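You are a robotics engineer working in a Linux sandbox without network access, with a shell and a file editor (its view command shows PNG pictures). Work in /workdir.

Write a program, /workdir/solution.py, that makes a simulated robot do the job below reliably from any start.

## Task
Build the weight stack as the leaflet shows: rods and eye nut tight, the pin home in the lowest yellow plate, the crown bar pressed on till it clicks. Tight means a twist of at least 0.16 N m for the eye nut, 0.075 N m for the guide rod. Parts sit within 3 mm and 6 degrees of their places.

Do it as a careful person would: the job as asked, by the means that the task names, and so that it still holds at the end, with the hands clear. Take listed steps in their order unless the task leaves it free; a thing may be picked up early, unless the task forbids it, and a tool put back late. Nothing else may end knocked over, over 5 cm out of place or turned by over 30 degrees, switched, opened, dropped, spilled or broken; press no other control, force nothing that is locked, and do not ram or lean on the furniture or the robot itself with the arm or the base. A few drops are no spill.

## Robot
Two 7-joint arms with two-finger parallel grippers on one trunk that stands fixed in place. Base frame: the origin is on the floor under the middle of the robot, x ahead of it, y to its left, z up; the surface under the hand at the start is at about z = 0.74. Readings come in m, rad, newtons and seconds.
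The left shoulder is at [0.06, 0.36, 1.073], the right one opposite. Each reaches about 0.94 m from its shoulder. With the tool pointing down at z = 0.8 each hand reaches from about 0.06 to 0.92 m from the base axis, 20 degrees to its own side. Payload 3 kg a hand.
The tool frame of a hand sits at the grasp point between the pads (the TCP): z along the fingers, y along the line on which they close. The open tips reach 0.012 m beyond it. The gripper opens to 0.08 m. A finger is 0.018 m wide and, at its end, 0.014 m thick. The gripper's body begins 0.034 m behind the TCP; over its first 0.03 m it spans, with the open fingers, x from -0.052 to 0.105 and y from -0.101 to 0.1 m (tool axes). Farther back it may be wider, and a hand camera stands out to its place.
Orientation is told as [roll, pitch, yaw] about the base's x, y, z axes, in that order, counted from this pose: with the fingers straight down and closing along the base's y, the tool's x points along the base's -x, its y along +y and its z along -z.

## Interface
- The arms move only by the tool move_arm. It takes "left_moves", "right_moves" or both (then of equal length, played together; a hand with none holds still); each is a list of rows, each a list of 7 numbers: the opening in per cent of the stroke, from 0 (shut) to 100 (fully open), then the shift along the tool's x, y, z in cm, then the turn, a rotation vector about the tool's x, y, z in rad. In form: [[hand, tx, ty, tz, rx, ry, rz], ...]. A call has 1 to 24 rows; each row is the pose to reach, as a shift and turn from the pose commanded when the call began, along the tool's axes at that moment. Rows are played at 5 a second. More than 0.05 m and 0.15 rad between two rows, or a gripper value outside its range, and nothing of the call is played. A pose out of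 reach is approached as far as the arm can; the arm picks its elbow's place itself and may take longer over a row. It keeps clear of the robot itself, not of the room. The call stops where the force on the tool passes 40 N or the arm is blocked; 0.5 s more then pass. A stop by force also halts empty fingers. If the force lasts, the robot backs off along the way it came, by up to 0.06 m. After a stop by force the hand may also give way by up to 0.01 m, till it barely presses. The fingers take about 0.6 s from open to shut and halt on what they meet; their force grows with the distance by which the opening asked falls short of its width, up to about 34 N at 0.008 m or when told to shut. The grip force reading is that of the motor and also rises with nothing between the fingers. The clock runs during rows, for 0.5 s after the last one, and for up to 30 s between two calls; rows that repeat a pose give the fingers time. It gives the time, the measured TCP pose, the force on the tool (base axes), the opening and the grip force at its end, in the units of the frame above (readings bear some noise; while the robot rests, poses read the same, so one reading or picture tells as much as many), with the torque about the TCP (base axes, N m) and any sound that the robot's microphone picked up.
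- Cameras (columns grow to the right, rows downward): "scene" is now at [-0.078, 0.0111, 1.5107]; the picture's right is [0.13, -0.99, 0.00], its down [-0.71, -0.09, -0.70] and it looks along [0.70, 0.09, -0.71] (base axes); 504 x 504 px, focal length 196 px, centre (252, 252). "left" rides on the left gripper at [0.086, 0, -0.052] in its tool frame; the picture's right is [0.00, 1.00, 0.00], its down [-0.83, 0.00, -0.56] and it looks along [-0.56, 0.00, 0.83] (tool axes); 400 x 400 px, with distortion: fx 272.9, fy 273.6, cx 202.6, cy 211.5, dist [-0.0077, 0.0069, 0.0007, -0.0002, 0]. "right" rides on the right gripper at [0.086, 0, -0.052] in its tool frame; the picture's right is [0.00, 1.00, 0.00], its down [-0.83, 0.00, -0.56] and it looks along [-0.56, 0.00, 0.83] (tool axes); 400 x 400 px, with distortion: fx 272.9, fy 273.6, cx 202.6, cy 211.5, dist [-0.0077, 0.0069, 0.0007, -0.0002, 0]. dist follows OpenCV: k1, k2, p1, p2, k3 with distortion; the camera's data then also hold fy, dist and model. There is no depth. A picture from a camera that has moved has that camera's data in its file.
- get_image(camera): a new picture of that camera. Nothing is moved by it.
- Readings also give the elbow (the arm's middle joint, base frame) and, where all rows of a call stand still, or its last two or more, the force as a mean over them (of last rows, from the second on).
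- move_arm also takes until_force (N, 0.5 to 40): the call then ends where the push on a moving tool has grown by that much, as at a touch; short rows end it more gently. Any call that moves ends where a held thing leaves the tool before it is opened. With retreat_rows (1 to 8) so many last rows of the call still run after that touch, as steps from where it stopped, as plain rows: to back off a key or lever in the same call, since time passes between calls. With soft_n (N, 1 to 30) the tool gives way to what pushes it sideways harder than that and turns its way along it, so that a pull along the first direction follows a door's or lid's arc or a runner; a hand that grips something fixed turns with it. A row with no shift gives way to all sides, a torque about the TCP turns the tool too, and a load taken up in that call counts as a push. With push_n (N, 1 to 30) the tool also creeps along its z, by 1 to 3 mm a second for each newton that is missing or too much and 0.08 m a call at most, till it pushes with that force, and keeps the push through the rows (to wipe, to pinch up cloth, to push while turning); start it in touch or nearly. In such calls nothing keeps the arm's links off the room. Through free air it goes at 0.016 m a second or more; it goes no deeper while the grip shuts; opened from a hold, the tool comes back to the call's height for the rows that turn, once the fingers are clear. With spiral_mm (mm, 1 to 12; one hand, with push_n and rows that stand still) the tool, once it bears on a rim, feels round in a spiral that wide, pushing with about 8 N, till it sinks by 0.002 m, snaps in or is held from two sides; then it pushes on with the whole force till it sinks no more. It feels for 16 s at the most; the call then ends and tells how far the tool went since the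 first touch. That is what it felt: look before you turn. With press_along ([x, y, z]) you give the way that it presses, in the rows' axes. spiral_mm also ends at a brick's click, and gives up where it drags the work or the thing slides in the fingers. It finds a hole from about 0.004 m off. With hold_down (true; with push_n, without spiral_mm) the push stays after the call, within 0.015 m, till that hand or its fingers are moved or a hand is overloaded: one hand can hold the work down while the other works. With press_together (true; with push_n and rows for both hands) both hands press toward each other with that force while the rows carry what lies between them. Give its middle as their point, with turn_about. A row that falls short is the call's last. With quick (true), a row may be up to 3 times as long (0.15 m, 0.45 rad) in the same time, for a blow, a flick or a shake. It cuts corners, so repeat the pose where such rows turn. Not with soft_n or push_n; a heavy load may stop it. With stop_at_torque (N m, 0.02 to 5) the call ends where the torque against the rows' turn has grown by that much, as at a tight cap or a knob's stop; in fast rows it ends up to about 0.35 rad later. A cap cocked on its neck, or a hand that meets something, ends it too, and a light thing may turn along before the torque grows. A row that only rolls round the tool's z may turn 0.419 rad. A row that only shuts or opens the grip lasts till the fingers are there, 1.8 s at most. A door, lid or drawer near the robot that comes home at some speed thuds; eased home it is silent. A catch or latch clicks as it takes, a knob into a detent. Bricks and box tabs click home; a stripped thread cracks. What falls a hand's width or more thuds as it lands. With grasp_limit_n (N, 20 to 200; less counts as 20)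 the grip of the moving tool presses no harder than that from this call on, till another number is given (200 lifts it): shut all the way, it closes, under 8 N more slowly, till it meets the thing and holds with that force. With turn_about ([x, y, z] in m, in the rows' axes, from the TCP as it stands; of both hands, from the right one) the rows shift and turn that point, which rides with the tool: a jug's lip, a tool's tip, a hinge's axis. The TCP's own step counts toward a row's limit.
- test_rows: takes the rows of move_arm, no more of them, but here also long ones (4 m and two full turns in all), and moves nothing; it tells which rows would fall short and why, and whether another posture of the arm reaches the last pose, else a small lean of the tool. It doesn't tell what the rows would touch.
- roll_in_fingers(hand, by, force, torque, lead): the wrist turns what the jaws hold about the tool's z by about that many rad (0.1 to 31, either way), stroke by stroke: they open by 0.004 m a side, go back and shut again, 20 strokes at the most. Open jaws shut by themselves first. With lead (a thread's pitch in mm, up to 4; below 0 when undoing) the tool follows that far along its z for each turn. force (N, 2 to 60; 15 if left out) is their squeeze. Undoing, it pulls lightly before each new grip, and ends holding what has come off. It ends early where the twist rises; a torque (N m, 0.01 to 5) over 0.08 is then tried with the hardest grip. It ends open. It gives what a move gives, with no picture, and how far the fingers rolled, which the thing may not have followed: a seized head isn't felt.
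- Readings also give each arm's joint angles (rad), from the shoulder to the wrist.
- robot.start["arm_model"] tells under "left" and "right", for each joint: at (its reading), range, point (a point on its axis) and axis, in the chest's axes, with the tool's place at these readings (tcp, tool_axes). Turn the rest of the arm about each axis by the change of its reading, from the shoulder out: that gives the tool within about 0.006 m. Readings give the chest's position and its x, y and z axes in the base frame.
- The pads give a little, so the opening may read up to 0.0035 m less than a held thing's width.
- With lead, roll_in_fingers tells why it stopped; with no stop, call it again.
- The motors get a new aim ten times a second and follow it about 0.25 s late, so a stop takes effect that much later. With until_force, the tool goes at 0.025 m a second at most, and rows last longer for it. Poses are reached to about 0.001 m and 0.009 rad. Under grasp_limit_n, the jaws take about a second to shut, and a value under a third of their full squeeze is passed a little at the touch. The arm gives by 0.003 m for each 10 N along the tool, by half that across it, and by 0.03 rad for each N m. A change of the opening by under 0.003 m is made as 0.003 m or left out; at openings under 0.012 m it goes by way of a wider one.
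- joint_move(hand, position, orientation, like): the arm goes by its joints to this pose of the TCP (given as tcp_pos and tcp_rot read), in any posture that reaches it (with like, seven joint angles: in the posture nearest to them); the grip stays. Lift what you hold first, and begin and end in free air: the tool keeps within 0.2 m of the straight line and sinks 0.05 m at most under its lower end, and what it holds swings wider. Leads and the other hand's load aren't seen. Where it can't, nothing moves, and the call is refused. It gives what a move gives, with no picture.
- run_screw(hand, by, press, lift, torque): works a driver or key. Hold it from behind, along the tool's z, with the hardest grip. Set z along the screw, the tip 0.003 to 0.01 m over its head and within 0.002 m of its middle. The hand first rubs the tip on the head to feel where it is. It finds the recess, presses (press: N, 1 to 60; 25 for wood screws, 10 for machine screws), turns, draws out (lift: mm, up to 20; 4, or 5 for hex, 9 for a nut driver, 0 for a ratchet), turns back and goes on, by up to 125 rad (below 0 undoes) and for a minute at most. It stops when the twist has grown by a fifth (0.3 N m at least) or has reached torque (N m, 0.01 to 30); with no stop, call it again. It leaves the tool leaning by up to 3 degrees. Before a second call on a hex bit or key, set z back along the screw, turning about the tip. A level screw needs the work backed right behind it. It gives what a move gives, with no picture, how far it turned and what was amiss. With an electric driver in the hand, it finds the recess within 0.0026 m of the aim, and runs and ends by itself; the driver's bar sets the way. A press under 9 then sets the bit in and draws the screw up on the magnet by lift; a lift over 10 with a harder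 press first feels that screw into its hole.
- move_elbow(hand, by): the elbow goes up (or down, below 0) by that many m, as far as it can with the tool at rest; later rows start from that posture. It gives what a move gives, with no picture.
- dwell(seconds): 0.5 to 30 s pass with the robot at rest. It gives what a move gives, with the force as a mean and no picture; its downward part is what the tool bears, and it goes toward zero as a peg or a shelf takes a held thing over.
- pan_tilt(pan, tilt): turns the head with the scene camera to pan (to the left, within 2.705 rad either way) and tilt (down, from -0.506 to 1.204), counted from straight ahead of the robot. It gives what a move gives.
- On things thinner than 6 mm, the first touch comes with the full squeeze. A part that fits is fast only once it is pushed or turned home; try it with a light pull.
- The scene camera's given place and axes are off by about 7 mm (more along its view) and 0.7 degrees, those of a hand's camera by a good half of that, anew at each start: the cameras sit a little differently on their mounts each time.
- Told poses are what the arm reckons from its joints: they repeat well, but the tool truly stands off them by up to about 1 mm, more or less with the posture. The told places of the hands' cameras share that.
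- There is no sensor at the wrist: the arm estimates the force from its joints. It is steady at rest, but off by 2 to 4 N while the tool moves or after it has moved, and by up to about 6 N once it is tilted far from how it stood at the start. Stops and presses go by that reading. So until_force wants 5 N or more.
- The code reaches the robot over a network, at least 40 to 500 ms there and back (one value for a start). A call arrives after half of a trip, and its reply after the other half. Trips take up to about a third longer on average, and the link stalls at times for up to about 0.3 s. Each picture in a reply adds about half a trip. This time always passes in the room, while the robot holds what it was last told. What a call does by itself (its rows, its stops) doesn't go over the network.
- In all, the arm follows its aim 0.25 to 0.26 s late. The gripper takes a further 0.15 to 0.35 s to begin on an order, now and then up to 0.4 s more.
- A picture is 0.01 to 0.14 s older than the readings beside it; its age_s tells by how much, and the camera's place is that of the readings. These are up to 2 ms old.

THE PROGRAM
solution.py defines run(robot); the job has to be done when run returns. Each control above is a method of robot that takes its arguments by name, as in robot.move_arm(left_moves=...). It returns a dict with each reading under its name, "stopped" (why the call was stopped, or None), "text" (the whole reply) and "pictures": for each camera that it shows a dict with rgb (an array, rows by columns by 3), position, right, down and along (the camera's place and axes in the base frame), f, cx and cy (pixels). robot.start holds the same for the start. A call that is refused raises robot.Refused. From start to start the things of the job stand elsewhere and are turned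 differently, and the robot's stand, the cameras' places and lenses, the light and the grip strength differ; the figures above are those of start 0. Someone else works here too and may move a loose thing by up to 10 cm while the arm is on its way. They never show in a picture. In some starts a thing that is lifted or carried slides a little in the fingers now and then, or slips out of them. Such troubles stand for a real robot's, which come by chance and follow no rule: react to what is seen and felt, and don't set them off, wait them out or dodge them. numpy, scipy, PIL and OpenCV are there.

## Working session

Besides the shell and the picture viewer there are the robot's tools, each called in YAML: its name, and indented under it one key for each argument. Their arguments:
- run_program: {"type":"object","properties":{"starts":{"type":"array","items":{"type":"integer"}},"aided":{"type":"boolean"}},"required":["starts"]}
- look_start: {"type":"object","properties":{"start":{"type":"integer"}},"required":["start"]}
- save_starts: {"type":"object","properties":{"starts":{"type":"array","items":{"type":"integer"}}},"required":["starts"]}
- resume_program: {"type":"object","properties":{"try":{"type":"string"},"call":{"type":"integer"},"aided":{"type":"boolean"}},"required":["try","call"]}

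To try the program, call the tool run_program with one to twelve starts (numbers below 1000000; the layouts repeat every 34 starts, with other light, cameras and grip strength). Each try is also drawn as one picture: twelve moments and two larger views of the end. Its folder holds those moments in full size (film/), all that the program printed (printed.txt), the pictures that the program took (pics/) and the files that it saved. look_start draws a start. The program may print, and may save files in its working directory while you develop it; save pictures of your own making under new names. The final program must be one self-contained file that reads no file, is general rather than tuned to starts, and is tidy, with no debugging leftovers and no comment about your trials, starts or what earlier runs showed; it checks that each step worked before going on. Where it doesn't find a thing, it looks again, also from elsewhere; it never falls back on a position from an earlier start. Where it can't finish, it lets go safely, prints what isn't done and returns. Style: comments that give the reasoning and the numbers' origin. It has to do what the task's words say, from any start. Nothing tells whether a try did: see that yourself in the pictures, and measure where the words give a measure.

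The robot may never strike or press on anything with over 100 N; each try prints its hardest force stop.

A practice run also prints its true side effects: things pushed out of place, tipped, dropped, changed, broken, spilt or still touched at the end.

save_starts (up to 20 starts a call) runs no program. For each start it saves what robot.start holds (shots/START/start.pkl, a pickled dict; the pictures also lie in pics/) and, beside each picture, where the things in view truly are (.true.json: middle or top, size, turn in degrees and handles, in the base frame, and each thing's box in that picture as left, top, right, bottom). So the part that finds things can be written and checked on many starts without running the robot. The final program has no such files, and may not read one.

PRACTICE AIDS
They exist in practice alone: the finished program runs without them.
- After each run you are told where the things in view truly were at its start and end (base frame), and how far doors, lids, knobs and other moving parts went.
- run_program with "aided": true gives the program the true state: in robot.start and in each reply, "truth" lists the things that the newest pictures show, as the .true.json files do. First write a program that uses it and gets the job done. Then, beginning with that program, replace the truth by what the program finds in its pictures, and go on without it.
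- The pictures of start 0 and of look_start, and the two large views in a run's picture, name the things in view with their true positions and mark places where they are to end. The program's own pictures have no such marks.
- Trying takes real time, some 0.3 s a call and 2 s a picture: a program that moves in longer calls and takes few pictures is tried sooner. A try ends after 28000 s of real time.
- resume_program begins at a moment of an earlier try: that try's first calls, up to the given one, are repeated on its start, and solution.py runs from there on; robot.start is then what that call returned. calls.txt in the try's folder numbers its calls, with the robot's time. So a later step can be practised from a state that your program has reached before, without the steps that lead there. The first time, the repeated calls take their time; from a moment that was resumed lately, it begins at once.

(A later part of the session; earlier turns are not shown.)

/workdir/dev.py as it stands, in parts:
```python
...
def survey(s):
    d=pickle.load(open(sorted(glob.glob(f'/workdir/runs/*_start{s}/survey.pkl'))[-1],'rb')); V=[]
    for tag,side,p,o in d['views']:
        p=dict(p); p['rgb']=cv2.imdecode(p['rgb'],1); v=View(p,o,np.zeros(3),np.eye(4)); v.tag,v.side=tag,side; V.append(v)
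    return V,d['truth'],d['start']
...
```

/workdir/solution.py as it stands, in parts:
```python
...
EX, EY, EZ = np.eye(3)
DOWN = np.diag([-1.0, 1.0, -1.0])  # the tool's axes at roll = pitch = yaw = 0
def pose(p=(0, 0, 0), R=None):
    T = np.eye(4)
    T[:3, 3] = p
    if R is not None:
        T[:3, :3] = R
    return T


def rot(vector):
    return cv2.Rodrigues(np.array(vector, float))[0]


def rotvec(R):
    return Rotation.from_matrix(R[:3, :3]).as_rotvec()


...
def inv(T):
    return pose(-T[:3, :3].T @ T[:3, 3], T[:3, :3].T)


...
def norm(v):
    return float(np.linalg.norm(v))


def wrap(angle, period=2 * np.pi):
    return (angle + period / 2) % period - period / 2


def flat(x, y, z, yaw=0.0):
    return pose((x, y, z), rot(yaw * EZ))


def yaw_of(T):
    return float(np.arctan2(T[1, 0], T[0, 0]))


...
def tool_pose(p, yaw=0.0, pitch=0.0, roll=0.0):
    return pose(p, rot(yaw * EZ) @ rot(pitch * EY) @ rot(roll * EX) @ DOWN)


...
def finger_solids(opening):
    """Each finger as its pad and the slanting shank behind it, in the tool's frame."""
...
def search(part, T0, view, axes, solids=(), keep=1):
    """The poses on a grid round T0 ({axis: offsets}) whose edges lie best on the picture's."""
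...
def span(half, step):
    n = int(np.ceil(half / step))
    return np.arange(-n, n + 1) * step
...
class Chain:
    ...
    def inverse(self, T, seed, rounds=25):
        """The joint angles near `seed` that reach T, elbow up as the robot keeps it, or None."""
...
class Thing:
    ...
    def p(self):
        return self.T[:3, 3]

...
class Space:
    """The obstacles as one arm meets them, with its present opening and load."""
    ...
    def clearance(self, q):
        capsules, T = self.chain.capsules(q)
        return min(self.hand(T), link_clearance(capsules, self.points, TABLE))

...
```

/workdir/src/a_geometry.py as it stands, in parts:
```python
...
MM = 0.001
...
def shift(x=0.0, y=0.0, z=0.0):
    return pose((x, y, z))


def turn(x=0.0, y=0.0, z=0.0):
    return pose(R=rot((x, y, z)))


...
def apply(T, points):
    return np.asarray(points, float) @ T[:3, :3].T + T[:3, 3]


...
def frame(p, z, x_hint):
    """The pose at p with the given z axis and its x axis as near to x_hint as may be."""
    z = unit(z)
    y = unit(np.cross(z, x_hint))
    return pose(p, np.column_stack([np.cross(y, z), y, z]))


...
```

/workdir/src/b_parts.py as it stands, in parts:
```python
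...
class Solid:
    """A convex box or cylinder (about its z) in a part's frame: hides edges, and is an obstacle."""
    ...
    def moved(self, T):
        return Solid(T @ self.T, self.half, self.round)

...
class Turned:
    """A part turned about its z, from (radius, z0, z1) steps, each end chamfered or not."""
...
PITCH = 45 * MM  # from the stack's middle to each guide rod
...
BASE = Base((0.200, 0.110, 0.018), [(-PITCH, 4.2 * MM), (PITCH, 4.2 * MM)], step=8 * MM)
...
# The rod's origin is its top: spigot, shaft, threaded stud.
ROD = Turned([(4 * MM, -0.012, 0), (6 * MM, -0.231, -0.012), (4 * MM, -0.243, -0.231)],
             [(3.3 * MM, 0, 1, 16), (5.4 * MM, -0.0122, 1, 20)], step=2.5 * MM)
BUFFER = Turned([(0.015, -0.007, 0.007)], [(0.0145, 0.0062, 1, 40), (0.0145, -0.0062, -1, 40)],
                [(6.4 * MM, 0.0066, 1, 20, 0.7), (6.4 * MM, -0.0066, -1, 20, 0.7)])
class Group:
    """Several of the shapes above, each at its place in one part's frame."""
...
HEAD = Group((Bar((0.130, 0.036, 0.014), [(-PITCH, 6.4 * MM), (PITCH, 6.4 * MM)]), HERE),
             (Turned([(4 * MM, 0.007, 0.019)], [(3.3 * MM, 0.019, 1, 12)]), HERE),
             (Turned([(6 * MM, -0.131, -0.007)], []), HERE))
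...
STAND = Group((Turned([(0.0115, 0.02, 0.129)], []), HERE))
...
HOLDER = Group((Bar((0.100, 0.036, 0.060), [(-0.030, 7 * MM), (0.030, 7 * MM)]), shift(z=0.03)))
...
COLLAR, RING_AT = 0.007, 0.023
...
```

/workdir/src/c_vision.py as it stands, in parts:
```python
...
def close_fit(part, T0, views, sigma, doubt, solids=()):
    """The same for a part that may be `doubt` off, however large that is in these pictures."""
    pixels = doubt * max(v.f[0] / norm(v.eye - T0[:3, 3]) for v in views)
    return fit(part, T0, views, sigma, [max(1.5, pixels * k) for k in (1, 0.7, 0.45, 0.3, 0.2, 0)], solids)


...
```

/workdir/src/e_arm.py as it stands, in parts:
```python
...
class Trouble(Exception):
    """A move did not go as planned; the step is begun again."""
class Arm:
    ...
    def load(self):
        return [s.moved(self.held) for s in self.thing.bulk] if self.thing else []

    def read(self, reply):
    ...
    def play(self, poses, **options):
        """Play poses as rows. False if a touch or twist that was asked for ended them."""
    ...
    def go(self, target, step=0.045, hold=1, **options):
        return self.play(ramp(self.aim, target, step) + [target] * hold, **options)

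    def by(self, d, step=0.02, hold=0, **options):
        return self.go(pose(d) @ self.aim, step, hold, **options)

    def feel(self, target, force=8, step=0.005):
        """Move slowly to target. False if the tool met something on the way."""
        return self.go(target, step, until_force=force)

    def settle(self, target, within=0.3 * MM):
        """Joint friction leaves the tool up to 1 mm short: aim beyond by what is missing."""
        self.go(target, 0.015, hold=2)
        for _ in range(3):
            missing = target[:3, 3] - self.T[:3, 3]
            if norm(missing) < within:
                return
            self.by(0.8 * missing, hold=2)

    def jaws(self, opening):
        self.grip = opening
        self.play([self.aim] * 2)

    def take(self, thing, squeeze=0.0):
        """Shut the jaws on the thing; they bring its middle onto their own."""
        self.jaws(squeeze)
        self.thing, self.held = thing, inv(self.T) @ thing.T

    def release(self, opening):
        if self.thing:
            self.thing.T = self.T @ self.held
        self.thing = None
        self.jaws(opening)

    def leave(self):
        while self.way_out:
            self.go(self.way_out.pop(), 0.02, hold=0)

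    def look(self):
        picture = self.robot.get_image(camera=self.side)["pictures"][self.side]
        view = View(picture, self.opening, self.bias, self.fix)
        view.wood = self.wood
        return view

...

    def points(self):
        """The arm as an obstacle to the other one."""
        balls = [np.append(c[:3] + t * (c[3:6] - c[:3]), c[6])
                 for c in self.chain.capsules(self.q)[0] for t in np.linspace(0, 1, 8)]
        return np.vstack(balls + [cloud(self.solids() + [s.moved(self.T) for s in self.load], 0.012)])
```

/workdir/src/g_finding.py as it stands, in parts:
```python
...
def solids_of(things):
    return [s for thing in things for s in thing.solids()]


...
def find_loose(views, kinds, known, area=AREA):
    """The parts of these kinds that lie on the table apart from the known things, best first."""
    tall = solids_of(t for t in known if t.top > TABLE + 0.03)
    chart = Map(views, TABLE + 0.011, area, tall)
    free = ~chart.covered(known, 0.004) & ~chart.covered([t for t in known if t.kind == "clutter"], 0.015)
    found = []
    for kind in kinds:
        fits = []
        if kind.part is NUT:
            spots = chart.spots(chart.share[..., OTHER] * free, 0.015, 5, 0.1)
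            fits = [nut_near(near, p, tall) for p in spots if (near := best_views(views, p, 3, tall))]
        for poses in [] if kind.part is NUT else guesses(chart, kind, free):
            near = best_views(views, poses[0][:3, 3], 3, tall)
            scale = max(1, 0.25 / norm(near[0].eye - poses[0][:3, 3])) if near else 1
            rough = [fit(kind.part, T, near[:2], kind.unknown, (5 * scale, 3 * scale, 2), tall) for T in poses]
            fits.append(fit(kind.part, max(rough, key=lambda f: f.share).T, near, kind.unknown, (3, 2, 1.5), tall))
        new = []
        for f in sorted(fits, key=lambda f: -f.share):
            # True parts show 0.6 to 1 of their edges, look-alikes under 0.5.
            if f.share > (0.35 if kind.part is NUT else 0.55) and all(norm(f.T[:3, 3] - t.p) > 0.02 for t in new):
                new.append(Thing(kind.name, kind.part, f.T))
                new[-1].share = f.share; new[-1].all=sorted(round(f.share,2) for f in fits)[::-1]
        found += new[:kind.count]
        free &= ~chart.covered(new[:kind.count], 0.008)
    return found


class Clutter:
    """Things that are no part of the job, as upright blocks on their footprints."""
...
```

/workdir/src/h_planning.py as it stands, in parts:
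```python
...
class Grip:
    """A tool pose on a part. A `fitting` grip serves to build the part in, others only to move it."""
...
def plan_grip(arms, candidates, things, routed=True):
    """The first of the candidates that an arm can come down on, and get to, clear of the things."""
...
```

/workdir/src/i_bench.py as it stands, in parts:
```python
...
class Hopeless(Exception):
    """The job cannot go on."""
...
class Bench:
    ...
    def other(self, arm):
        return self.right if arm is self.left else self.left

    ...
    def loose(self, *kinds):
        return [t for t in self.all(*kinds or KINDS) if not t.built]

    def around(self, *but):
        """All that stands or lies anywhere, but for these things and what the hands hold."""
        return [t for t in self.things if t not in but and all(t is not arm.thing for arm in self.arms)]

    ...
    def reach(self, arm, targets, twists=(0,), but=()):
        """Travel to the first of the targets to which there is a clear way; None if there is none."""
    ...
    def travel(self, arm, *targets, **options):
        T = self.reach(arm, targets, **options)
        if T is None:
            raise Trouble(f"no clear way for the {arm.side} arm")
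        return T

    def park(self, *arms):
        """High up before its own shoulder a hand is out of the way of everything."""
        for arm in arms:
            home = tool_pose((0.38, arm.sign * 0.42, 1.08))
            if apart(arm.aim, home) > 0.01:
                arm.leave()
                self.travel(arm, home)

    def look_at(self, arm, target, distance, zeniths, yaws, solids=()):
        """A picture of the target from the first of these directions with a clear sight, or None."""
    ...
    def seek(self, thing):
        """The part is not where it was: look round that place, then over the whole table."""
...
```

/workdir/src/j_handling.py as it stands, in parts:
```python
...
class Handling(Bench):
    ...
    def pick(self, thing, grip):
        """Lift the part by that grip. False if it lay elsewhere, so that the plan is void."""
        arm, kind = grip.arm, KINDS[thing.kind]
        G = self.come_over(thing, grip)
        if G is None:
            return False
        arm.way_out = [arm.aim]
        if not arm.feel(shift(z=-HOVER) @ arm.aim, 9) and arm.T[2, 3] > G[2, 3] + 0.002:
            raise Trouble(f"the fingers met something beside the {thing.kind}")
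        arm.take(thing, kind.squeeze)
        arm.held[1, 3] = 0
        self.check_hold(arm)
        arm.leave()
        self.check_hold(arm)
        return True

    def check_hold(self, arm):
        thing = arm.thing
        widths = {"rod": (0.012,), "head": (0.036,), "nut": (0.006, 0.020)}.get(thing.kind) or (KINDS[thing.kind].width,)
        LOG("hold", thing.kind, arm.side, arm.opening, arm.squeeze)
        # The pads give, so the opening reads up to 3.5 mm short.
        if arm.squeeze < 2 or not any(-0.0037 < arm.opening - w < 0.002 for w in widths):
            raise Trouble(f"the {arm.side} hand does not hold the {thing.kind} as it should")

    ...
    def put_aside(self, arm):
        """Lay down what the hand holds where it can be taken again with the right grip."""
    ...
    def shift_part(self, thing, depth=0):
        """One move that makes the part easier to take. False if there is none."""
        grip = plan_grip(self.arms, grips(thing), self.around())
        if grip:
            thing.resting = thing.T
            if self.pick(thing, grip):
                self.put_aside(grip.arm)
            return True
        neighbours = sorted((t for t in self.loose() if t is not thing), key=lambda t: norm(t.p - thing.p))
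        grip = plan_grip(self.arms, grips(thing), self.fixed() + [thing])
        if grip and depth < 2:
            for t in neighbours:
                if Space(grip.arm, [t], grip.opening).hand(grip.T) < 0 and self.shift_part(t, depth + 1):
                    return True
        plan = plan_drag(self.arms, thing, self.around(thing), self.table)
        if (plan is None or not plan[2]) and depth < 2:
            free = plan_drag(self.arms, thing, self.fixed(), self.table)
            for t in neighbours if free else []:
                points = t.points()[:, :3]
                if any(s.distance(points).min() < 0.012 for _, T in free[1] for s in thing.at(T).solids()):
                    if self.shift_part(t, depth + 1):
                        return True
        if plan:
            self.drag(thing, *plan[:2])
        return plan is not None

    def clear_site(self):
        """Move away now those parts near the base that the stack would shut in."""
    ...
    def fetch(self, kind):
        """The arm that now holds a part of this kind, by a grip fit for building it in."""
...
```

View /workdir/tmp/a.png

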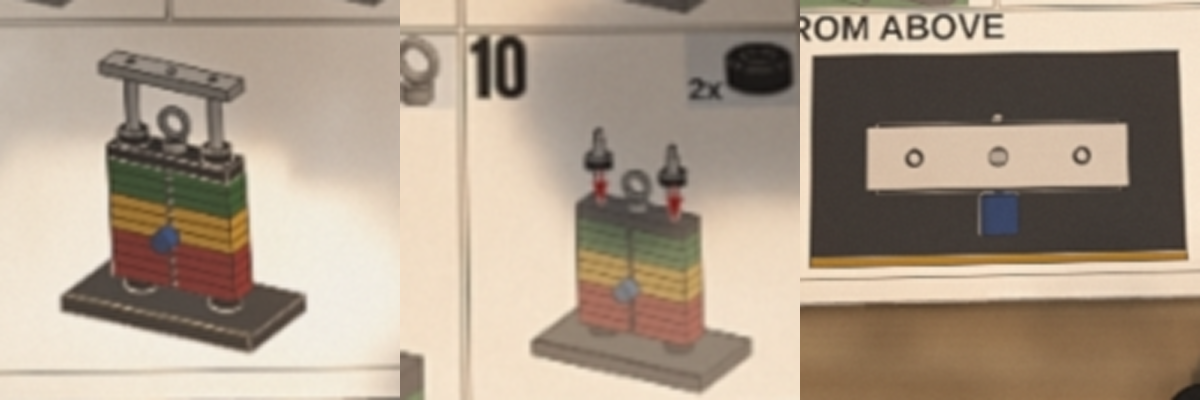

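```bash
cd /workdir && python3 - <<'E'
import re
def sub(f,a,b,n=1):
    s=open(f).read(); assert s.count(a)>=1,(f,a); open(f,'w').write(s.replace(a,b) if n==0 else s.replace(a,b,n))
sub('src/g_finding.py',"                new[-1].share = f.share; new[-1].all=sorted(round(f.share,2) for f in fits)[::-1]\n","")
sub('src/b_parts.py',"""ROD = Turned([(4 * MM, -0.012, 0), (6 * MM, -0.231, -0.012), (4 * MM, -0.243, -0.231)],""","""ROD_LENGTH = 0.242
ROD = Turned([(4 * MM, -0.012, 0), (6 * MM, -0.232, -0.012), (4 * MM, -ROD_LENGTH, -0.232)],""")
open('src/b_parts.py','a').write('''
# Where the leaflet puts each part, in the base plate's frame.
ROD_PLACES = [shift(x, 0, 0.241) for x in (PITCH, -PITCH)]
LOW_BUFFERS = [shift(x, 0, 0.016) for x in (PITCH, -PITCH)]
COLOURS = ["red"] * 4 + ["yellow"] * 3 + ["green"] * 3
PLATE_PLACES = [shift(z=0.029 + 0.012 * k) for k in range(10)]
HEAD_PLACE = shift(z=0.150)
PIN_PLACE = PLATE_PLACES[COLOURS.index("yellow")] @ shift(y=-0.029) @ turn(z=np.pi / 2)
NUT_PLACE = shift(z=0.157 + COLLAR)
HIGH_BUFFERS = [shift(x, 0, 0.164) for x in (PITCH, -PITCH)]
CROWN_PLACE = shift(z=0.235)
''')
sub('src/e_arm.py','''    def settle(self, target, within=0.3 * MM):
        """Joint friction leaves the tool up to 1 mm short: aim beyond by what is missing."""
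        self.go(target, 0.015, hold=2)
        for _ in range(3):
            missing = target[:3, 3] - self.T[:3, 3]
''','''    def settle(self, target, within=0.3 * MM, point=(0, 0, 0)):
        """Joint friction leaves the tool up to 1 mm short: aim beyond by what that point of it misses."""
        self.go(target, 0.015, hold=2)
        for _ in range(3):
            missing = apply(target, point) - apply(self.T, point)
''')
sub('src/j_handling.py',"            thing.resting = thing.T\n            if self.pick(thing, grip):\n                self.put","            if self.pick(thing, grip):\n                self.put")
sub('src/j_handling.py',"                    thing.resting = thing.T\n","")
sub('src/j_handling.py',"        arm.way_out = [arm.aim]\n        if not arm.feel(shift(z=-HOVER)","        arm.way_out, thing.resting = [arm.aim], thing.T\n        if not arm.feel(shift(z=-HOVER)")
E
cat runs/007_start0/printed.txt | cut -c1-420 | tail -22; grep -c . runs/007_start0/calls.txt; tail -5 runs/007_start0/calls.txt | cut -c1-300; grep -h thud runs/008_start0/printed.txt runs/009_start0/printed.txt | cut -c1-300 | head
```

```text
[6.9] above l p=[0.7452 0.4444 1.0406] rot=[0.003, 0.002, -1.574] F=[-0.5 -0.7 -0.6] M=[ 0.   -0.05 -0.06] w=0.04 gf=0.1
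[11.7] at l p=[0.7451 0.4452 0.9715] rot=[-0.003, -0.007, -1.565] F=[-1.16 -0.17  0.82] M=[-0.06 -0.19 -0.28] w=0.04 gf=0.0
[13.2] shut l p=[0.7451 0.4452 0.9716] rot=[-0.003, -0.007, -1.565] F=[-1.06 -0.19  0.87] M=[-0.07 -0.21 -0.27] w=0.0122 gf=34.5
[15.8] lift l p=[0.745  0.4454 1.0615] rot=[-0.003, -0.007, -1.565] F=[-0.52  1.03 -1.3 ] M=[-0.1  -0.02 -0.02] w=0.0122 gf=34.2
[24.1] over l p=[0.6098 0.0649 0.9883] rot=[-0.007, 0.0, 0.002] F=[ 0.82  0.3  -2.26] M=[-0.09  0.04  0.01] w=0.0122 gf=34.7
[33.7] touch l p=[0.6104 0.0643 0.9778] rot=[-0.007, 0.0, 0.002] F=[-1.   1.6 -1.8] M=[-0.2  -0.14  0.02] w=0.0122 gf=33.7 stopped in row 9 (left hand): the force on the tool changed by as much as was asked; the commanded pose now lies on the row's line, as far along as the tool got
[51.0] spiral l p=[0.6112 0.0655 0.9773] rot=[-0.012, -0.002, 0.002] F=[-0.82  0.72  6.52] M=[ 0.06 -0.08  0.01] w=0.0122 gf=33.9 the left tool went since the first touch: [0.0002, 0.0008, -0.0004]
[115.4] roll l p=[0.6103 0.0651 0.9708] rot=[0.005, -0.014, 1.906] F=[0.34 0.21 1.13] M=[ 0.1  -0.03 -0.01] w=0.0198 gf=0.1 fingers rolled: 20.071 strokes: 7
[175.8] roll l p=[0.6099 0.0653 0.9674] rot=[0.0, -0.018, 1.897] F=[-1.39 -1.37  0.07] M=[ 0.22 -0.26 -0.12] w=0.0198 gf=0.1 fingers rolled: 15.708 strokes: 6
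[200.5] roll l p=[0.6102 0.0649 0.9672] rot=[-0.002, -0.005, -3.086] F=[-0.71  1.64 -0.37] M=[ 0.03  0.11 -0.05] w=0.0198 gf=0.0 fingers rolled: 2.356 strokes: 3 stopped: the twist at the wrist rose to the torque asked for
   truth guide rod [0.745, 0.505, 0.873] -90.0 0 [0.752, 0.995]
[213.1] above l p=[0.7459 0.5056 1.0415] rot=[0.001, 0.004, -1.571] F=[-1.2 -0.9  1.4] M=[ 0.   -0.18 -0.07] w=0.04 gf=0.0
[217.8] at l p=[0.7448 0.5051 0.9711] rot=[-0.002, 0.002, -1.564] F=[-1.03 -1.02  0.73] M=[0.1  0.01 0.08] w=0.04 gf=0.0
[219.4] shut l p=[0.7448 0.5051 0.9711] rot=[-0.002, 0.002, -1.564] F=[-1.14 -0.97  0.72] M=[0.12 0.   0.1 ] w=0.0122 gf=34.6
[222.0] lift l p=[0.7441 0.5046 1.0607] rot=[-0.002, 0.002, -1.564] F=[-1.78 -0.84 -2.41] M=[ 0.06 -0.2  -0.12] w=0.0122 gf=34.1
[230.3] over l p=[0.6099 0.1552 0.9891] rot=[-0.002, 0.004, 0.0] F=[-1.03  1.56 -0.03] M=[-0.22 -0.26 -0.3 ] w=0.0122 gf=34.2
[239.9] touch l p=[0.6099 0.1554 0.9739] rot=[0.002, -0.002, 0.0] F=[-0.9 -0.3 -1.9] M=[-0.23 -0.14 -0.05] w=0.0122 gf=33.9 stopped in row 10 (left hand): the force on the tool changed by as much as was asked; the commanded pose now lies on the row's line, as far along as the tool got
[257.3] spiral l p=[0.6091 0.1557 0.974 ] rot=[0.005, -0.009, -0.002] F=[-0.97  0.51  5.89] M=[ 0.05  0.04 -0.26] w=0.0122 gf=34.1 the left tool went since the first touch: [-0.0012, 0.0005, 0.0001]
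[321.7] roll l p=[0.6096 0.1551 0.9718] rot=[-0.01, 0.003, 2.141] F=[ 0.63  1.06 -0.69] M=[-0.04  0.21 -0.15] w=0.0198 gf=0.1 fingers rolled: 19.897 strokes: 7
[382.4] roll l p=[0.6094 0.1557 0.9691] rot=[0.004, 0.008, 2.487] F=[-1.52  0.    1.89] M=[ 0.03 -0.22 -0.19] w=0.0198 gf=0.1 fingers rolled: 15.359 strokes: 6
[406.9] roll l p=[0.6092 0.1556 0.969 ] rot=[0.0, -0.009, -2.028] F=[-1.   -0.08 -0.7 ] M=[0.06 0.01 0.07] w=0.0208 gf=0.0 fingers rolled: 1.955 strokes: 3 stopped: the twist at the wrist rose to the torque asked for
67
63 409.9 s move_arm
64 409.9 s get_image
65 414.2 s move_arm
66 414.3 s get_image
67 414.4 s get_image
[460.4] open l p=[0.6101 0.0652 0.9909] rot=[0.005, 0.007, -0.004] F=[-0.92 -0.44 -0.15] M=[-0.18 -0.1  -0.06] w=0.0502 gf=0.1 heard: thud hardest press of base, trunk or arm so far: 38 N stops so far: 4
[488.7] open l p=[0.6105 0.1096 0.9657] rot=[-0.002, 0.002, -1.576] F=[-1.68  1.19 -0.07] M=[-0.25 -0.01 -0.09] w=0.0598 gf=0.0 heard: thud hardest press of base, trunk or arm so far: 38 N stops so far: 4
[485.1] open r p=[0.6105 0.0646 0.9691] rot=[0.002, -0.202, 2.616] F=[-0.48 -0.29  1.04] M=[ 0.23 -0.08  0.06] w=0.04 gf=0.0 heard: thud stops so far: 1, the hardest at 40 N
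```

```bash
cd /workdir && sed -i 's/^ROD_LENGTH = 0.242/ROD_LENGTH = 0.243/' src/b_parts.py && cat > src/k_fitting.py <<'E'
# ----------------------------------------------------------------------------------------------
# Lining a held part up with its place, and seeing whether it got there
# ----------------------------------------------------------------------------------------------
class Fitting(Handling):
    def built(self, *kinds):
        return [t for t in self.things if t.built and (not kinds or t.kind in kinds)]

    def anchor(self, views, marks, near, hidden_by=()):
        """Move the views together so that they show the marks just where these are known to be.

        What is then measured in them is relative to the marks, and free of the arm's own error.
        """
        pivot = pose(near)
        group = Group(*[(t.part, inv(pivot) @ t.T) for t in marks])
        solids = solids_of(t for t in self.built() if t not in marks) + list(hidden_by)
        f = close_fit(group, pivot, views, [0.002] * 3 + [0.002, 0.002, 0.01], 0.003, solids)
        LOG("anchor", f.share, f.count, (f.T[:3, 3] - near) * 1000, rotvec(f.T), f.spread[:3] * 1000)
        if f.share < 0.5:
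            raise Trouble("the stack is not seen where it stood")
        for view in views:
            view.cam, view.tool = pivot @ inv(f.T) @ view.cam, pivot @ inv(f.T) @ view.tool

    def regard(self, arm, views):
        """Measure how the part sits in the hand. Between the pads it can slide and swing."""
        thing, G = arm.thing, arm.T
        in_hand, solids = Group((thing.part, arm.held)), solids_of(self.built())
        solids += [s.moved(G) for s in finger_solids(arm.opening)]
        slid = search(in_hand, G, views[0], {0: span(0.008, MM), 2: span(0.008, MM), 4: span(0.15, 0.03)}, solids)[0]
        f = max((close_fit(in_hand, P, views, (0.003, 0.001, 0.003, 0.01, 0.05, 0.01), 0.002, solids) for P in (G, slid)),
                key=lambda f: f.share)
        LOG("regard", thing.kind, f.share, f.count, (inv(G) @ f.T)[:3, 3] * 1000, rotvec(inv(G) @ f.T), f.spread[:3] * 1000, f.spread[3:])
        if f.share < 0.4:
            raise Trouble(f"the {thing.kind} is not seen in the hand")
        arm.held = inv(G) @ f.T @ arm.held

    def watch(self, arm, target, marks, directions, distance=0.17):
        """Let the free hand look at the held part and its place, from each of the directions."""
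        helper, views = self.other(arm), []
        hand = arm.solids()
        for zeniths, yaws in directions:
            view = self.look_at(helper, target, distance, zeniths, helper.sign * -np.array(yaws), hand)
            if view:
                views.append(view)
        if views:
            self.anchor(views, marks, target, hand + [s.moved(arm.T) for s in arm.load])
        return views

    def sink(self, arm, G, way=-EZ, force=6):
        """Move the held part along `way` until the tool is as far as G. At a rim, feel round for the hole."""
        for _ in range(3):
            if arm.feel(pose(way * ((G[:3, 3] - arm.aim[:3, 3]) @ way)) @ arm.aim, force, 0.003):
                return
            if (G[:3, 3] - arm.T[:3, 3]) @ way < MM:
                return
            LOG("caught", arm.thing.kind, arm.T[:3, 3] - G[:3, 3], arm.force)
            arm.play([arm.aim] * 2, push_n=7, spiral_mm=3, press_along=[float(v) for v in way @ arm.aim[:3, :3]])
        raise Trouble(f"the {arm.thing.kind} does not find its hole")

    def sits(self, thing, goal, views):
        """Whether the pictures show the part at its place, within 2.5 mm and 3 degrees."""
        marks = [self.base] + self.built("rod")
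        self.anchor(views, marks, goal[:3, 3], thing.at(goal).solids())
        f = close_fit(thing.part, goal, views, [0.002] * 3 + [0.03] * 3, 0.002, solids_of(self.built()))
        off = inv(goal) @ f.T
        LOG("sits", thing.kind, f.share, f.count, off[:3, 3] * 1000, rotvec(off), f.spread[:3] * 1000)
        return f.share > 0.5 and norm(off[:3, 3]) < 2.5 * MM

    def inspect(self, arm, goal):
        """A picture of that place in the stack from the front."""
        self.park(self.other(arm))
        view = self.look_at(arm, goal[:3, 3], 0.19, (1.0, 0.8, 0.6), arm.sign * np.array([-0.3, 0, -0.6, 0.3]))
        if view is None:
            raise Trouble("no clear view of the stack")
        return view
E
cat > src/l_steps.py <<'E'
# ----------------------------------------------------------------------------------------------
# The leaflet's steps
# ----------------------------------------------------------------------------------------------
class Builder(Fitting):
    def take_from_fixture(self, kind):
        """Draw a rod out of its holder, or the head plate out of its stand."""
        thing = min(self.loose(kind), key=lambda t: norm(t.p - self.base.p))
        if kind == "rod":
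            # 24 mm down the hand's body still clears the top of the other rod.
            at, openings, lift = thing.p - 0.024 * EZ, (0.035,), 0.075
        else:
            at, openings, lift = thing.p + 0.004 * EZ, (0.05,), 0.15
        yaw = yaw_of(thing.T)
        grip = plan_grip(self.arms, [Grip(tool_pose(at, yaw + a), openings, 0, True) for a in (0, np.pi)], self.around())
        if grip is None:
            raise Hopeless(f"the {kind} cannot be reached")
        arm = grip.arm
        self.park(self.other(arm))
        arm.grip, views = grip.opening, []
        for y in (-0.04, 0.04):
            self.travel(arm, shift(z=0.07) @ grip.T @ shift(y=y))
            views.append(arm.look())
        fixture = self.all("holder" if kind == "rod" else "stand")[0]
        together = [fixture] + self.loose(kind)
        f = close_fit(Group(*[(t.part, inv(fixture.T) @ t.T) for t in together]), fixture.T, views, ON_TABLE, 0.003)
        own = close_fit(thing.part, f.T @ inv(fixture.T) @ thing.T, views, [0.002] * 3 + [0.01, 0.01, 0.05], 0.002, fixture.solids())
        LOG("fixture", kind, f.share, own.share, (own.T[:3, 3] - thing.p) * 1000, rotvec(inv(thing.T) @ own.T))
        if own.share < 0.45:
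            raise Trouble(f"the {kind} is not seen where it stood")
        G, thing.T = tool_pose(at + own.T[:3, 3] - thing.p, yaw_of(grip.T) + wrap(yaw_of(own.T) - yaw)), own.T
        arm.settle(shift(z=HOVER) @ G, 0.5 * MM)
        arm.way_out = [arm.aim]
        if not arm.feel(shift(z=-HOVER) @ arm.aim, 9):
            raise Trouble(f"the fingers met something beside the {kind}")
        arm.take(thing)
        self.check_hold(arm)
        arm.way_out = [shift(z=lift) @ arm.aim]
        arm.leave()
        self.check_hold(arm)
        return arm

    def screw_in_rod(self, arm, goal):
        rod, marks = arm.thing, [self.base] + self.built("rod")
        foot = apply(goal, -(ROD_LENGTH - 0.011) * EZ)  # the mouth of the hole

        def upright(height):
            """The tool's pose with the rod upright and its end so high over the mouth."""
            P = arm.aim @ arm.held
            return frame(foot + (ROD_LENGTH + height) * EZ, EZ, P[:3, 0]) @ inv(arm.held)

        self.travel(arm, *[flat(*foot + (ROD_LENGTH + 0.015) * EZ, yaw_of(arm.held) + a) @ inv(arm.held) for a in ()],
                    *[pose(foot + (ROD_LENGTH + 0.015) * EZ - R @ arm.held[:3, 3], R)
                      for R in (rot(a * EZ) @ DOWN for a in (0, 0.5, -0.5))])
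        arm.way_out = [arm.aim]
        arm.settle(upright(0.006), MM)
        own = arm.look()
        self.anchor([own], marks, foot, rod.at(arm.T @ arm.held).solids())
        self.regard(arm, self.watch(arm, foot + 0.04 * EZ, marks, [((1.0, 0.8), (1.1, 0.8, 1.4))], 0.22) + [own])
        self.park(self.other(arm))
        arm.settle(upright(0.002), point=apply(arm.held, -ROD_LENGTH * EZ))
        # The hole's lead-in takes the stud 3 mm deep before the thread begins.
        for _ in range(3):
            arm.feel(shift(z=-0.009) @ arm.aim, 5, 0.002)
            LOG("rod touch", arm.T[:3, 3] - upright(0)[:3, 3], arm.force)
            if arm.T[2, 3] < upright(-0.0017)[2, 3]:
                break
            arm.play([arm.aim] * 2, push_n=6, spiral_mm=3)
        else:
            raise Trouble("the rod does not find its hole")
        arm.thing, rod.T = None, goal
        # 0.12 N m is half as much again as the task asks. The thread's pitch is 1.25 mm.
        for _ in range(4):
            arm.read(self.robot.roll_in_fingers(hand=arm.side, by=31, force=25, torque=0.12, lead=1.25))
            arm.aim, arm.grip = arm.T, arm.opening
            if "rose to the torque" in arm.text:
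                break
        else:
            raise Trouble("the rod does not come tight")
        arm.jaws(0.035)
        arm.way_out = [shift(z=0.06) @ arm.aim]
        arm.leave()

    def thread(self, arm, goal, entry, depth):
        """Set the held part over the rods, `entry` above its place, and lead it down by `depth`."""
        thing, rods = arm.thing, self.built("rod")
        spins = np.arange(16) * np.pi / 8 if thing.part is BUFFER else (0, np.pi)
        places = [shift(z=entry) @ goal @ turn(z=a) for a in spins]
        bare = Space(arm, self.around(), arm.opening + 0.014)
        # The camera goes to the arm's own side, which leaves the other side to the other hand.
        for P in sorted(places, key=lambda P: -arm.sign * (P @ inv(arm.held))[1, 0]):
            G = P @ inv(arm.held)
            if bare.hand(shift(z=-depth) @ G) >= -0.003 and self.reach(arm, [shift(z=0.055) @ G @ shift(y=0.04)]) is not None:
                break
        else:
            raise Trouble(f"no way to bring the {thing.kind} over the rods")
        arm.play([arm.aim])
        views = [arm.look()]
        hidden = [s.moved(arm.T) for s in arm.load]
        arm.go(shift(z=0.055) @ G @ shift(y=-0.04), hold=2)
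        self.check_hold(arm)
        views.append(arm.look())
        self.anchor(views, [Thing("rod", ROD_TOP, t.T) for t in rods], apply(self.base.T, 0.24 * EZ),
                    hidden + [s.moved(arm.T) for s in arm.load])
        self.regard(arm, views[1:])
        G = P @ inv(arm.held)
        arm.go(shift(z=0.02) @ G, 0.02, hold=0)
        arm.way_out = [arm.aim]
        arm.settle(G, point=apply(arm.held, -0.131 * EZ * (thing.part is HEAD)))
        return shift(z=-depth) @ G

    def hand_down(self, arm, goal):
        """The hand from above cannot follow a plate down the rods, so the other takes it by its end."""
        helper, thing = self.other(arm), arm.thing
        P, outward = arm.T @ arm.held, goal[:3, 0] * np.sign(goal[1, 0]) * helper.sign
        helper.grip = 0.05
        space = Space(helper, self.around() + [arm.without_load()], helper.grip)
        for lean in (0.26, 0.17, 0.08):
            G = frame(P[:3, 3] + 0.058 * outward + 0.004 * EZ, -np.cos(lean) * outward - np.sin(lean) * EZ, EZ)
            if space.hand(G) >= -0.003 and self.reach(helper, [pose(0.07 * outward) @ G]) is not None:
                break
        else:
            raise Trouble(f"the {helper.side} hand cannot get at the {thing.kind}")
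        helper.way_out = [helper.aim]
        helper.go(G, 0.015)
        helper.jaws(0)
        LOG("helper grip", helper.opening, helper.squeeze, helper.force)
        arm.release(0.05)
        arm.way_out = [shift(z=0.08) @ arm.aim]
        arm.leave()
        # Down to 3 mm over its place, or as far as the table lets the hand go.
        space, q, drop = Space(helper, self.around(thing), 0.05), helper.q, 0
        while drop < P[2, 3] - goal[2, 3] - 0.0045:
            q = helper.chain.inverse(shift(z=-drop - 0.003) @ G, q)
            if q is None or space.clearance(q) < -0.002:
                break
            drop += 0.003
        helper.way_out = []
        try:
            helper.feel(shift(z=-drop) @ helper.aim, 14)
            LOG("lowered", helper.T[2, 3] - 0.004 - goal[2, 3], helper.force)
        finally:
            helper.jaws(0.05)
            helper.by(0.07 * outward + 0.02 * EZ, hold=1)
        thing.T = goal
        return helper.look()

    def put_on_buffer(self, arm, goal):
        # Released 11 mm down the rod's shaft, it slides the rest of the way.
        top = apply(self.base.T, ROD_PLACES[0][:3, 3])[2]
        self.sink(arm, self.thread(arm, goal, top + 0.011 - goal[2, 3], 0.041))
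        thing = arm.thing
        arm.release(0.04)
        thing.T = goal
        arm.way_out = [shift(z=0.07) @ arm.aim]
        arm.leave()

    def put_on_plate(self, arm, goal):
        top = apply(self.base.T, ROD_PLACES[0][:3, 3])[2]
        self.sink(arm, self.thread(arm, goal, top + 0.010 - goal[2, 3], 0.041))
        return self.hand_down(arm, goal)

    def recover(self):
        """After trouble: get the hands clear, and find again what they have lost."""
        lost = []
        for arm in self.arms:
            if arm.thing:
                arm.play([arm.aim])
                try:
                    self.check_hold(arm)
                except Trouble:
                    lost.append(arm.thing)
                    arm.release(arm.opening + 0.012)
            arm.leave()
        for arm in self.arms:
            if arm.thing and arm.thing.kind in KINDS:
                self.put_aside(arm)
        return lost

    def step(self, kind, place, method):
        goal = self.base.T @ place
        for _ in range(5):
            try:
                arm = next((a for a in self.arms if a.thing), None)
                arm = arm or (self.fetch(kind) if kind in KINDS else self.take_from_fixture(kind))
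                thing = arm.thing
                view = method(arm, goal)
                if view and self.sits(thing, goal, [view]) or self.sits(thing, goal, [self.inspect(arm, goal)]):
                    thing.T, thing.built = goal, True
                    return
                raise Hopeless(f"the {kind} does not sit")
            except Trouble as trouble:
                print(f"{kind}: {trouble}")
                for thing in self.recover():
                    if thing.kind not in KINDS:
                        raise Hopeless(f"lost the {thing.kind}")
                    self.seek(thing)
        raise Hopeless(f"the {kind} could not be put in its place")

    def plan(self):
        steps = [("rod", T, self.screw_in_rod) for T in ROD_PLACES]
        steps += [("buffer", T, self.put_on_buffer) for T in LOW_BUFFERS]
        steps += [(colour, T, self.put_on_plate) for colour, T in zip(COLOURS, PLATE_PLACES)]
        return steps
E
python3 - <<'E'
def sub(f,a,b,n=1):
    s=open(f).read(); assert s.count(a)>=1,(f,a); open(f,'w').write(s.replace(a,b,n))
sub('src/b_parts.py',"BUFFER = Turned(","ROD_TOP = Turned([(4 * MM, -0.012, 0), (6 * MM, -0.06, -0.012)], ROD.rims, step=2 * MM)\nBUFFER = Turned(")
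sub('src/e_arm.py',"    def points(self):\n        \"\"\"The arm as","    def without_load(self):\n        twin = copy.copy(self)\n        twin.thing = None\n        return twin\n\n    def points(self):\n        \"\"\"The arm as")
sub('src/l_steps.py',"""self.travel(arm, *[flat(*foot + (ROD_LENGTH + 0.015) * EZ, yaw_of(arm.held) + a) @ inv(arm.held) for a in ()],
                    *[pose(""","""self.travel(arm, *[pose(""")
E
cat > dbg.py <<'E'

import pickle, time, traceback, glob, os
np.set_printoptions(precision=4,suppress=True,linewidth=250)
class Counting:
    def __init__(s,r): s.r=r; s.n=0; s.t=0; s.last_move=0; s.start=r.start; s.Refused=r.Refused; s.truth=None
    def __getattr__(s,k):
        f=getattr(s.r,k)
        def g(**kw):
            s.n+=1; out=f(**kw); s.t=out.get('t',s.t)
            if k!='get_image': s.last_move=s.n
            t=out['text']
            if out.get('stopped') or k=='roll_in_fingers' or any(w in t for w in('out of reach','leant','blocked','heard','went since')):
                ex=[l for l in t.split('\n') if not l.startswith(('left_','right_','chest','head','t:')) and 'joints allow' not in l]
                LOG('   !!',k,' | '.join(ex).replace("the force on the tool changed by as much as was asked; the commanded pose now lies on the row's line, as far along as the tool got",'touch')[:330])
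            return out
        return g
ROBOT=None; LOGF=None
def LOG(*a):
    global LOGF
    if ROBOT is None: return print(*a)
    if LOGF is None: LOGF=open('log.txt','a')
    f=lambda x: np.array2string(np.asarray(x),precision=4 if np.abs(x).max()<.3 else 3 if np.abs(x).max()<1.5 else 1,suppress_small=True) if isinstance(x,np.ndarray) and x.size else f'{x:.4g}' if isinstance(x,float) else str(x)
    LOGF.write(f'[{ROBOT.n} {ROBOT.t:.0f}s v{NV[0]-1}] '+' '.join(map(f,a))+'\n'); LOGF.flush()
NV=[0]
_look=Arm.look
def _dlook(s):
    v=_look(s); d={k:x for k,x in v.__dict__.items() if k in('told','cam','tool','opening','f','c','dist','size','wood')}
    d|={'side':s.side,'T':s.T,'rgb':v.rgb,'classes':None,'held':s.held if s.thing else None,'kind':s.thing and s.thing.kind}
    pickle.dump(d,open(f'v{NV[0]:03d}.pkl','wb')); NV[0]+=1; return v
Arm.look=_dlook
PARTS=dict(base=BASE,head=HEAD,stand=STAND,holder=HOLDER,rod=ROD)|{k:v.part for k,v in KINDS.items()}
def dump_things(things): return [(t.kind,t.T,t.built,[(s.T,s.half,s.round) for s in t.part.solids] if t.kind=='clutter' else None) for t in things]
def load_things(L):
    out=[]
    for k,T,b,so in L:
        t=Thing(k,Clutter([Solid(*x) for x in so]) if so else PARTS[k],T); t.built=b; out.append(t)
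    return out
def checkpoint(b,k):
    for a in b.arms: a.play([a.aim])
    d=dict(step=k,call=ROBOT.n,things=dump_things(b.things),table=b.table,kit=b.kit,start=START,arms=[dict(fix=a.fix,bias=a.bias,wood=a.wood,grip=a.grip,aim=a.aim) for a in b.arms])
    pickle.dump(d,open(f'ck{k+2:02d}.pkl','wb')); LOG('=== checkpoint',k+2,'call',ROBOT.n,'cpu %.0f'%time.process_time())
def restore(robot,path):
    global START
    d=pickle.load(open(path,'rb')); START=d['start']; now=robot.start
    robot.start=dict(START)|{k:v for k,v in now.items() if k!='arm_model'}
    b=Builder(robot); robot.n=d['call']
    b.things=load_things(d['things']); b.base=b.all('base')[0]; b.table,b.kit=d['table'],d['kit']
    for a,x in zip(b.arms,d['arms']): a.__dict__.update(x); a.read(now)
    return b,d['step']
def run(robot):
    global ROBOT,START
    ROBOT=Counting(robot)
    try:
        if RESUME: b,k0=restore(ROBOT,RESUME)
        else:
            START={k:v for k,v in robot.start.items() if k not in('pictures','truth')}
            b=Builder(ROBOT); b.survey(); k0=-1
            LOG('found',[(t.kind,*map(float,t.p[:2].round(3))) for t in b.things],'missing',[k.name for k in b.missing()],'bias',b.left.bias*1000)
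            checkpoint(b,-1)
        if k0<0: b.prepare(); k0=0; checkpoint(b,0)
        for k,s in enumerate(b.plan()):
            if k>=k0 and k<STOP: LOG('--- step',k,s[0]); b.step(*s); checkpoint(b,k+1)
        b.park(*b.arms); print('done',ROBOT.n,'calls',ROBOT.t,'s')
    except Exception as e:
        LOG(traceback.format_exc()); print('FAILED',repr(e)[:200])
E
cat > mk.sh <<'E'
#!/bin/bash
# ./mk.sh [run checkpoint [stop]]  -> dev solution.py
cd /workdir; R=None
if [ -n "$1" ] && [ "$1" != "-" ]; then F=$(ls -d /workdir/runs/$1*/ck$(printf %02d $2).pkl); R="'$F'"; python3 -c "import pickle;d=pickle.load(open('$F','rb'));print('try','$F'.split('/')[3],'call',d['call'],'step',d['step'])"; fi
(cat src/*.py dbg.py; echo "RESUME=$R"; echo "STOP=${3:-99}"; cat extra.py 2>/dev/null) > solution.py; python3 -m py_compile solution.py
E
chmod +x mk.sh
cat >> src/l_steps.py <<'E'

    def prepare(self):
        for _ in range(5):
            try:
                return self.clear_site()
            except Trouble as trouble:
                print(f"clearing the site: {trouble}")
                for thing in self.recover():
                    self.seek(thing)
E
./mk.sh; python3 -m pyflakes solution.py 2>&1 | head
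```

```text
python3.13: No module named pyflakes
```

run_program:
  starts: [1]

```text
start 1: the program ran to its end; ended at 551 s after 193 calls; force stops 0; side effects: none; picture: runs/024_start1/film.png
truly, at the start (base frame, m): red stack plate middle [0.575, 0.129, 0.746], turned -7.0 degrees; red stack plate middle [0.498, -0.26, 0.746], turned -11.0 degrees; red stack plate middle [0.593, 0.407, 0.746], turned 27.0 degrees; red stack plate middle [0.688, -0.234, 0.746], turned -95.0 degrees; yellow stack plate middle [0.503, -0.183, 0.746], turned -4.0 degrees; yellow stack plate middle [0.481, 0.206, 0.746], turned -15.0 degrees; yellow stack plate middle [0.5, -0.416, 0.746], turned 177.0 degrees; green stack plate middle [0.42, 0.303, 0.746], turned 165.0 degrees; green stack plate middle [0.561, -0.345, 0.746], turned 9.0 degrees; green stack plate middle [0.679, 0.172, 0.746], turned -91.0 degrees; head plate middle [0.695, -0.395, 0.82], turned -90.0 degrees; selector pin middle [0.68, -0.003, 0.751], turned -91.0 degrees; rubber buffer middle [0.748, 0.162, 0.747], turned 122.0 degrees; rubber buffer middle [0.407, 0.06, 0.747], turned 146.0 degrees; rubber buffer middle [0.774, -0.297, 0.747], turned 146.0 degrees; rubber buffer middle [0.687, -0.115, 0.747], turned -137.0 degrees
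truly, at the end (base frame, m): red stack plate middle [0.575, 0.129, 0.746], turned -7.0 degrees; red stack plate middle [0.498, -0.26, 0.746], turned -11.0 degrees; red stack plate middle [0.593, 0.407, 0.746], turned 27.0 degrees; red stack plate middle [0.688, -0.234, 0.746], turned -95.0 degrees; yellow stack plate middle [0.503, -0.183, 0.746], turned -4.0 degrees; yellow stack plate middle [0.5, -0.416, 0.746], turned 177.0 degrees; green stack plate middle [0.42, 0.303, 0.746], turned 165.0 degrees; green stack plate middle [0.561, -0.345, 0.746], turned 9.0 degrees; head plate middle [0.695, -0.395, 0.82], turned -90.0 degrees; rubber buffer middle [0.407, 0.06, 0.747], turned 146.0 degrees; rubber buffer middle [0.774, -0.297, 0.747], turned 146.0 degrees; rubber buffer middle [0.687, -0.115, 0.747], turned -137.0 degrees; crown bar middle [0.404, -0.126, 0.746], turned 45.0 degrees; guide rod middle [0.695, 0.355, 0.873], turned -90.0 degrees; guide rod middle [0.56, -0.085, 0.869], turned 7.0 degrees; teal quarter-kilo plate middle [0.515, -0.538, 0.792], turned -90.0 degrees
clearing the site: the fingertip missed the nut
rod: left arm: a pose was out of reach
FAILED Hopeless('the rod cannot be reached')
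```

```bash
cd /workdir && cut -c1-700 runs/024_start1/log.txt; ls runs/024_start1 | head -70 | tr '\n' ' '
```

```text
[66 109s v26] found [('base', 0.559, -0.04), ('stand', 0.695, -0.394), ('head', 0.695, -0.394), ('holder', 0.694, 0.326), ('rod', 0.694, 0.296), ('rod', 0.694, 0.356), ('red', 0.573, 0.129), ('red', 0.687, -0.234), ('red', 0.592, 0.408), ('red', 0.498, -0.259), ('yellow', 0.499, -0.416), ('yellow', 0.48, 0.206), ('yellow', 0.502, -0.182), ('green', 0.419, 0.303), ('green', 0.561, -0.344), ('green', 0.678, 0.172), ('crown', 0.75, -0.093), ('buffer', 0.686, -0.115), ('buffer', 0.773, -0.296), ('buffer', 0.747, 0.163), ('buffer', 0.406, 0.06), ('pin', 0.659, -0.003), ('clutter', 0.894, 0.003), ('clutter', 0.588, -0.538), ('clutter', 0.585, -0.655), ('nut', 0.904, -0.284)] missing [] bias [ 0.71
[68 119s v26] === checkpoint 1 call 68 cpu 10
[70 124s v27] confirm pin 0.6897 [ 1.432 -0.372  0.   ]
[73 131s v27] hold pin right 0.0195 30.4
[74 132s v27] hold pin right 0.0195 29.8
[80 154s v28] confirm crown 0.875 [ 0.617 -0.105  0.   ]
[83 160s v28]    !! move_arm stopped in row 6 (right hand): touch
[91 180s v31] confirm crown 0.9565 [ 0.535 -0.051  0.   ]
[97 191s v31] hold crown right 0.032 30.7
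[98 192s v31] hold crown right 0.032 29.7
[100 198s v31]    !! move_arm stopped in row 10 (right hand): touch
[104 216s v32] confirm nut 0.53825223 [-39.5   2.9   0. ]
[106 221s v33] confirm nut 0.58899003 [41.2  4.4  0. ]
[108 229s v34] confirm nut 0.63315964 [-0.6 -5.6  0. ]
[110 240s v35] confirm nut 0.6280223 [ 0.541 -0.451  0.   ]
[119 262s v36] confirm nut 0.5845652 [-11.3  -7.3   0. ]
[121 266s v37] confirm nut 0.5133359 [0.8 2.3 0. ]
[123 268s v38] confirm nut 0.5145806 [1.6 4.  0. ]
[125 274s v39] confirm nut 0.6775097 [-0.6 -3.5  0. ]
[127 277s v40] confirm nut 0.52010876 [-4.4 -5.2  0. ]
[129 279s v41] confirm nut 0.56423366 [1.5 1.9 0. ]
[135 290s v41]    !! move_arm stopped in row 7 (right hand): touch
[143 309s v44] confirm nut 0.65243244 [ 1.301 -0.137  0.   ]
[148 318s v44]    !! move_arm stopped in row 5 (right hand): touch
[156 333s v46] === checkpoint 2 call 156 cpu 62
[156 333s v46] --- step 0 rod
[161 344s v48] fixture rod 0.8778 0.8542 [ 0.835 -0.472  0.236] [0.0027 0.0019 0.0052]
[166 357s v48] hold rod left 0.012 30.3
[167 358s v48] hold rod left 0.012 29.9
[171 365s v49] anchor 0.8784 148 [-0.305  0.685 -0.241] [-0.0003 -0.0003 -0.0018] [0.0863 0.1226 0.2891]
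[173 369s v50] anchor 0.9036 166 [ 0.442  0.763 -0.836] [-0.0001 -0.0009 -0.0004] [0.146 0.312 0.321]
[173 369s v50] regard rod 0.8387 124 [ 1.5 -0.7 -0.3] [-0.0093  0.0033 -0.    ] [0.2014 0.0558 0.1391] [0.0007 0.0016 0.01  ]
[179 381s v50]    !! move_arm stopped in row 4 (left hand): touch
[179 381s v50] rod touch [ 0.0002 -0.0009 -0.0029] [-0.6 -0.3 -2.1]
[180 446s v50]    !! roll_in_fingers fingers rolled: 20.246 | strokes: 7
[181 505s v50]    !! roll_in_fingers fingers rolled: 15.708 | strokes: 6
[182 529s v50]    !! roll_in_fingers fingers rolled: 1.518 | strokes: 3 | stopped: the twist at the wrist rose to the torque asked for
[186 537s v51] anchor 1 31 [-0.465  0.229 -0.065] [0.0001 0.0001 0.0002] [0.725 0.597 0.859]
[186 537s v51] sits rod 0.7976 84 [ 0.143  0.37  -0.183] [ 0.0439 -0.0115  0.    ] [0.471 1.368 0.882]
[188 540s v51] === checkpoint 3 call 188 cpu 63
[188 540s v51] --- step 1 rod
[192 546s v53] fixture rod 0.9175 0.8819 [ 0.804 -0.999  0.361] [ 0.0033 -0.0014 -0.0074]
[193 551s v53]    !! move_arm left hand out of reach, approached as far as the arm can: row 10 (row 10: joint 7 at its end (1 is at the shoulder); short by 0.002 m and 0.14 rad)
[193 551s v53] Traceback (most recent call last):
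  File "solution.py", line 2129, in run
    if k>=k0 and k<STOP: LOG('--- step',k,s[0]); b.step(*s); checkpoint(b,k+1)
                                                 ~~~~~~^^^^
  File "solution.py", line 2039, in step
    arm = arm or (self.fetch(kind) if kind in KINDS else self.take_from_fixture(kind))
                                                         ~~~~~~~~~~~~~~~~~~~~~~^^^^^^
  File "solution.py", line 1872, in take_from_fixture
    raise Hopeless(f"the {kind} cannot be reached")
<run_path>.Hopeless: the rod cannot be reached

calls.txt ck01.pkl ck02.pkl ck03.pkl film film.png log.txt pics printed.txt solution.py v000.pkl v001.pkl v002.pkl v003.pkl v004.pkl v005.pkl v006.pkl v007.pkl v008.pkl v009.pkl v010.pkl v011.pkl v012.pkl v013.pkl v014.pkl v015.pkl v016.pkl v017.pkl v018.pkl v019.pkl v020.pkl v021.pkl v022.pkl v023.pkl v024.pkl v025.pkl v026.pkl v027.pkl v028.pkl v029.pkl v030.pkl v031.pkl v032.pkl v033.pkl v034.pkl v035.pkl v036.pkl v037.pkl v038.pkl v039.pkl v040.pkl v041.pkl v042.pkl v043.pkl v044.pkl v045.pkl v046.pkl v047.pkl v048.pkl v049.pkl v050.pkl v051.pkl v052.pkl v053.pkl 
```

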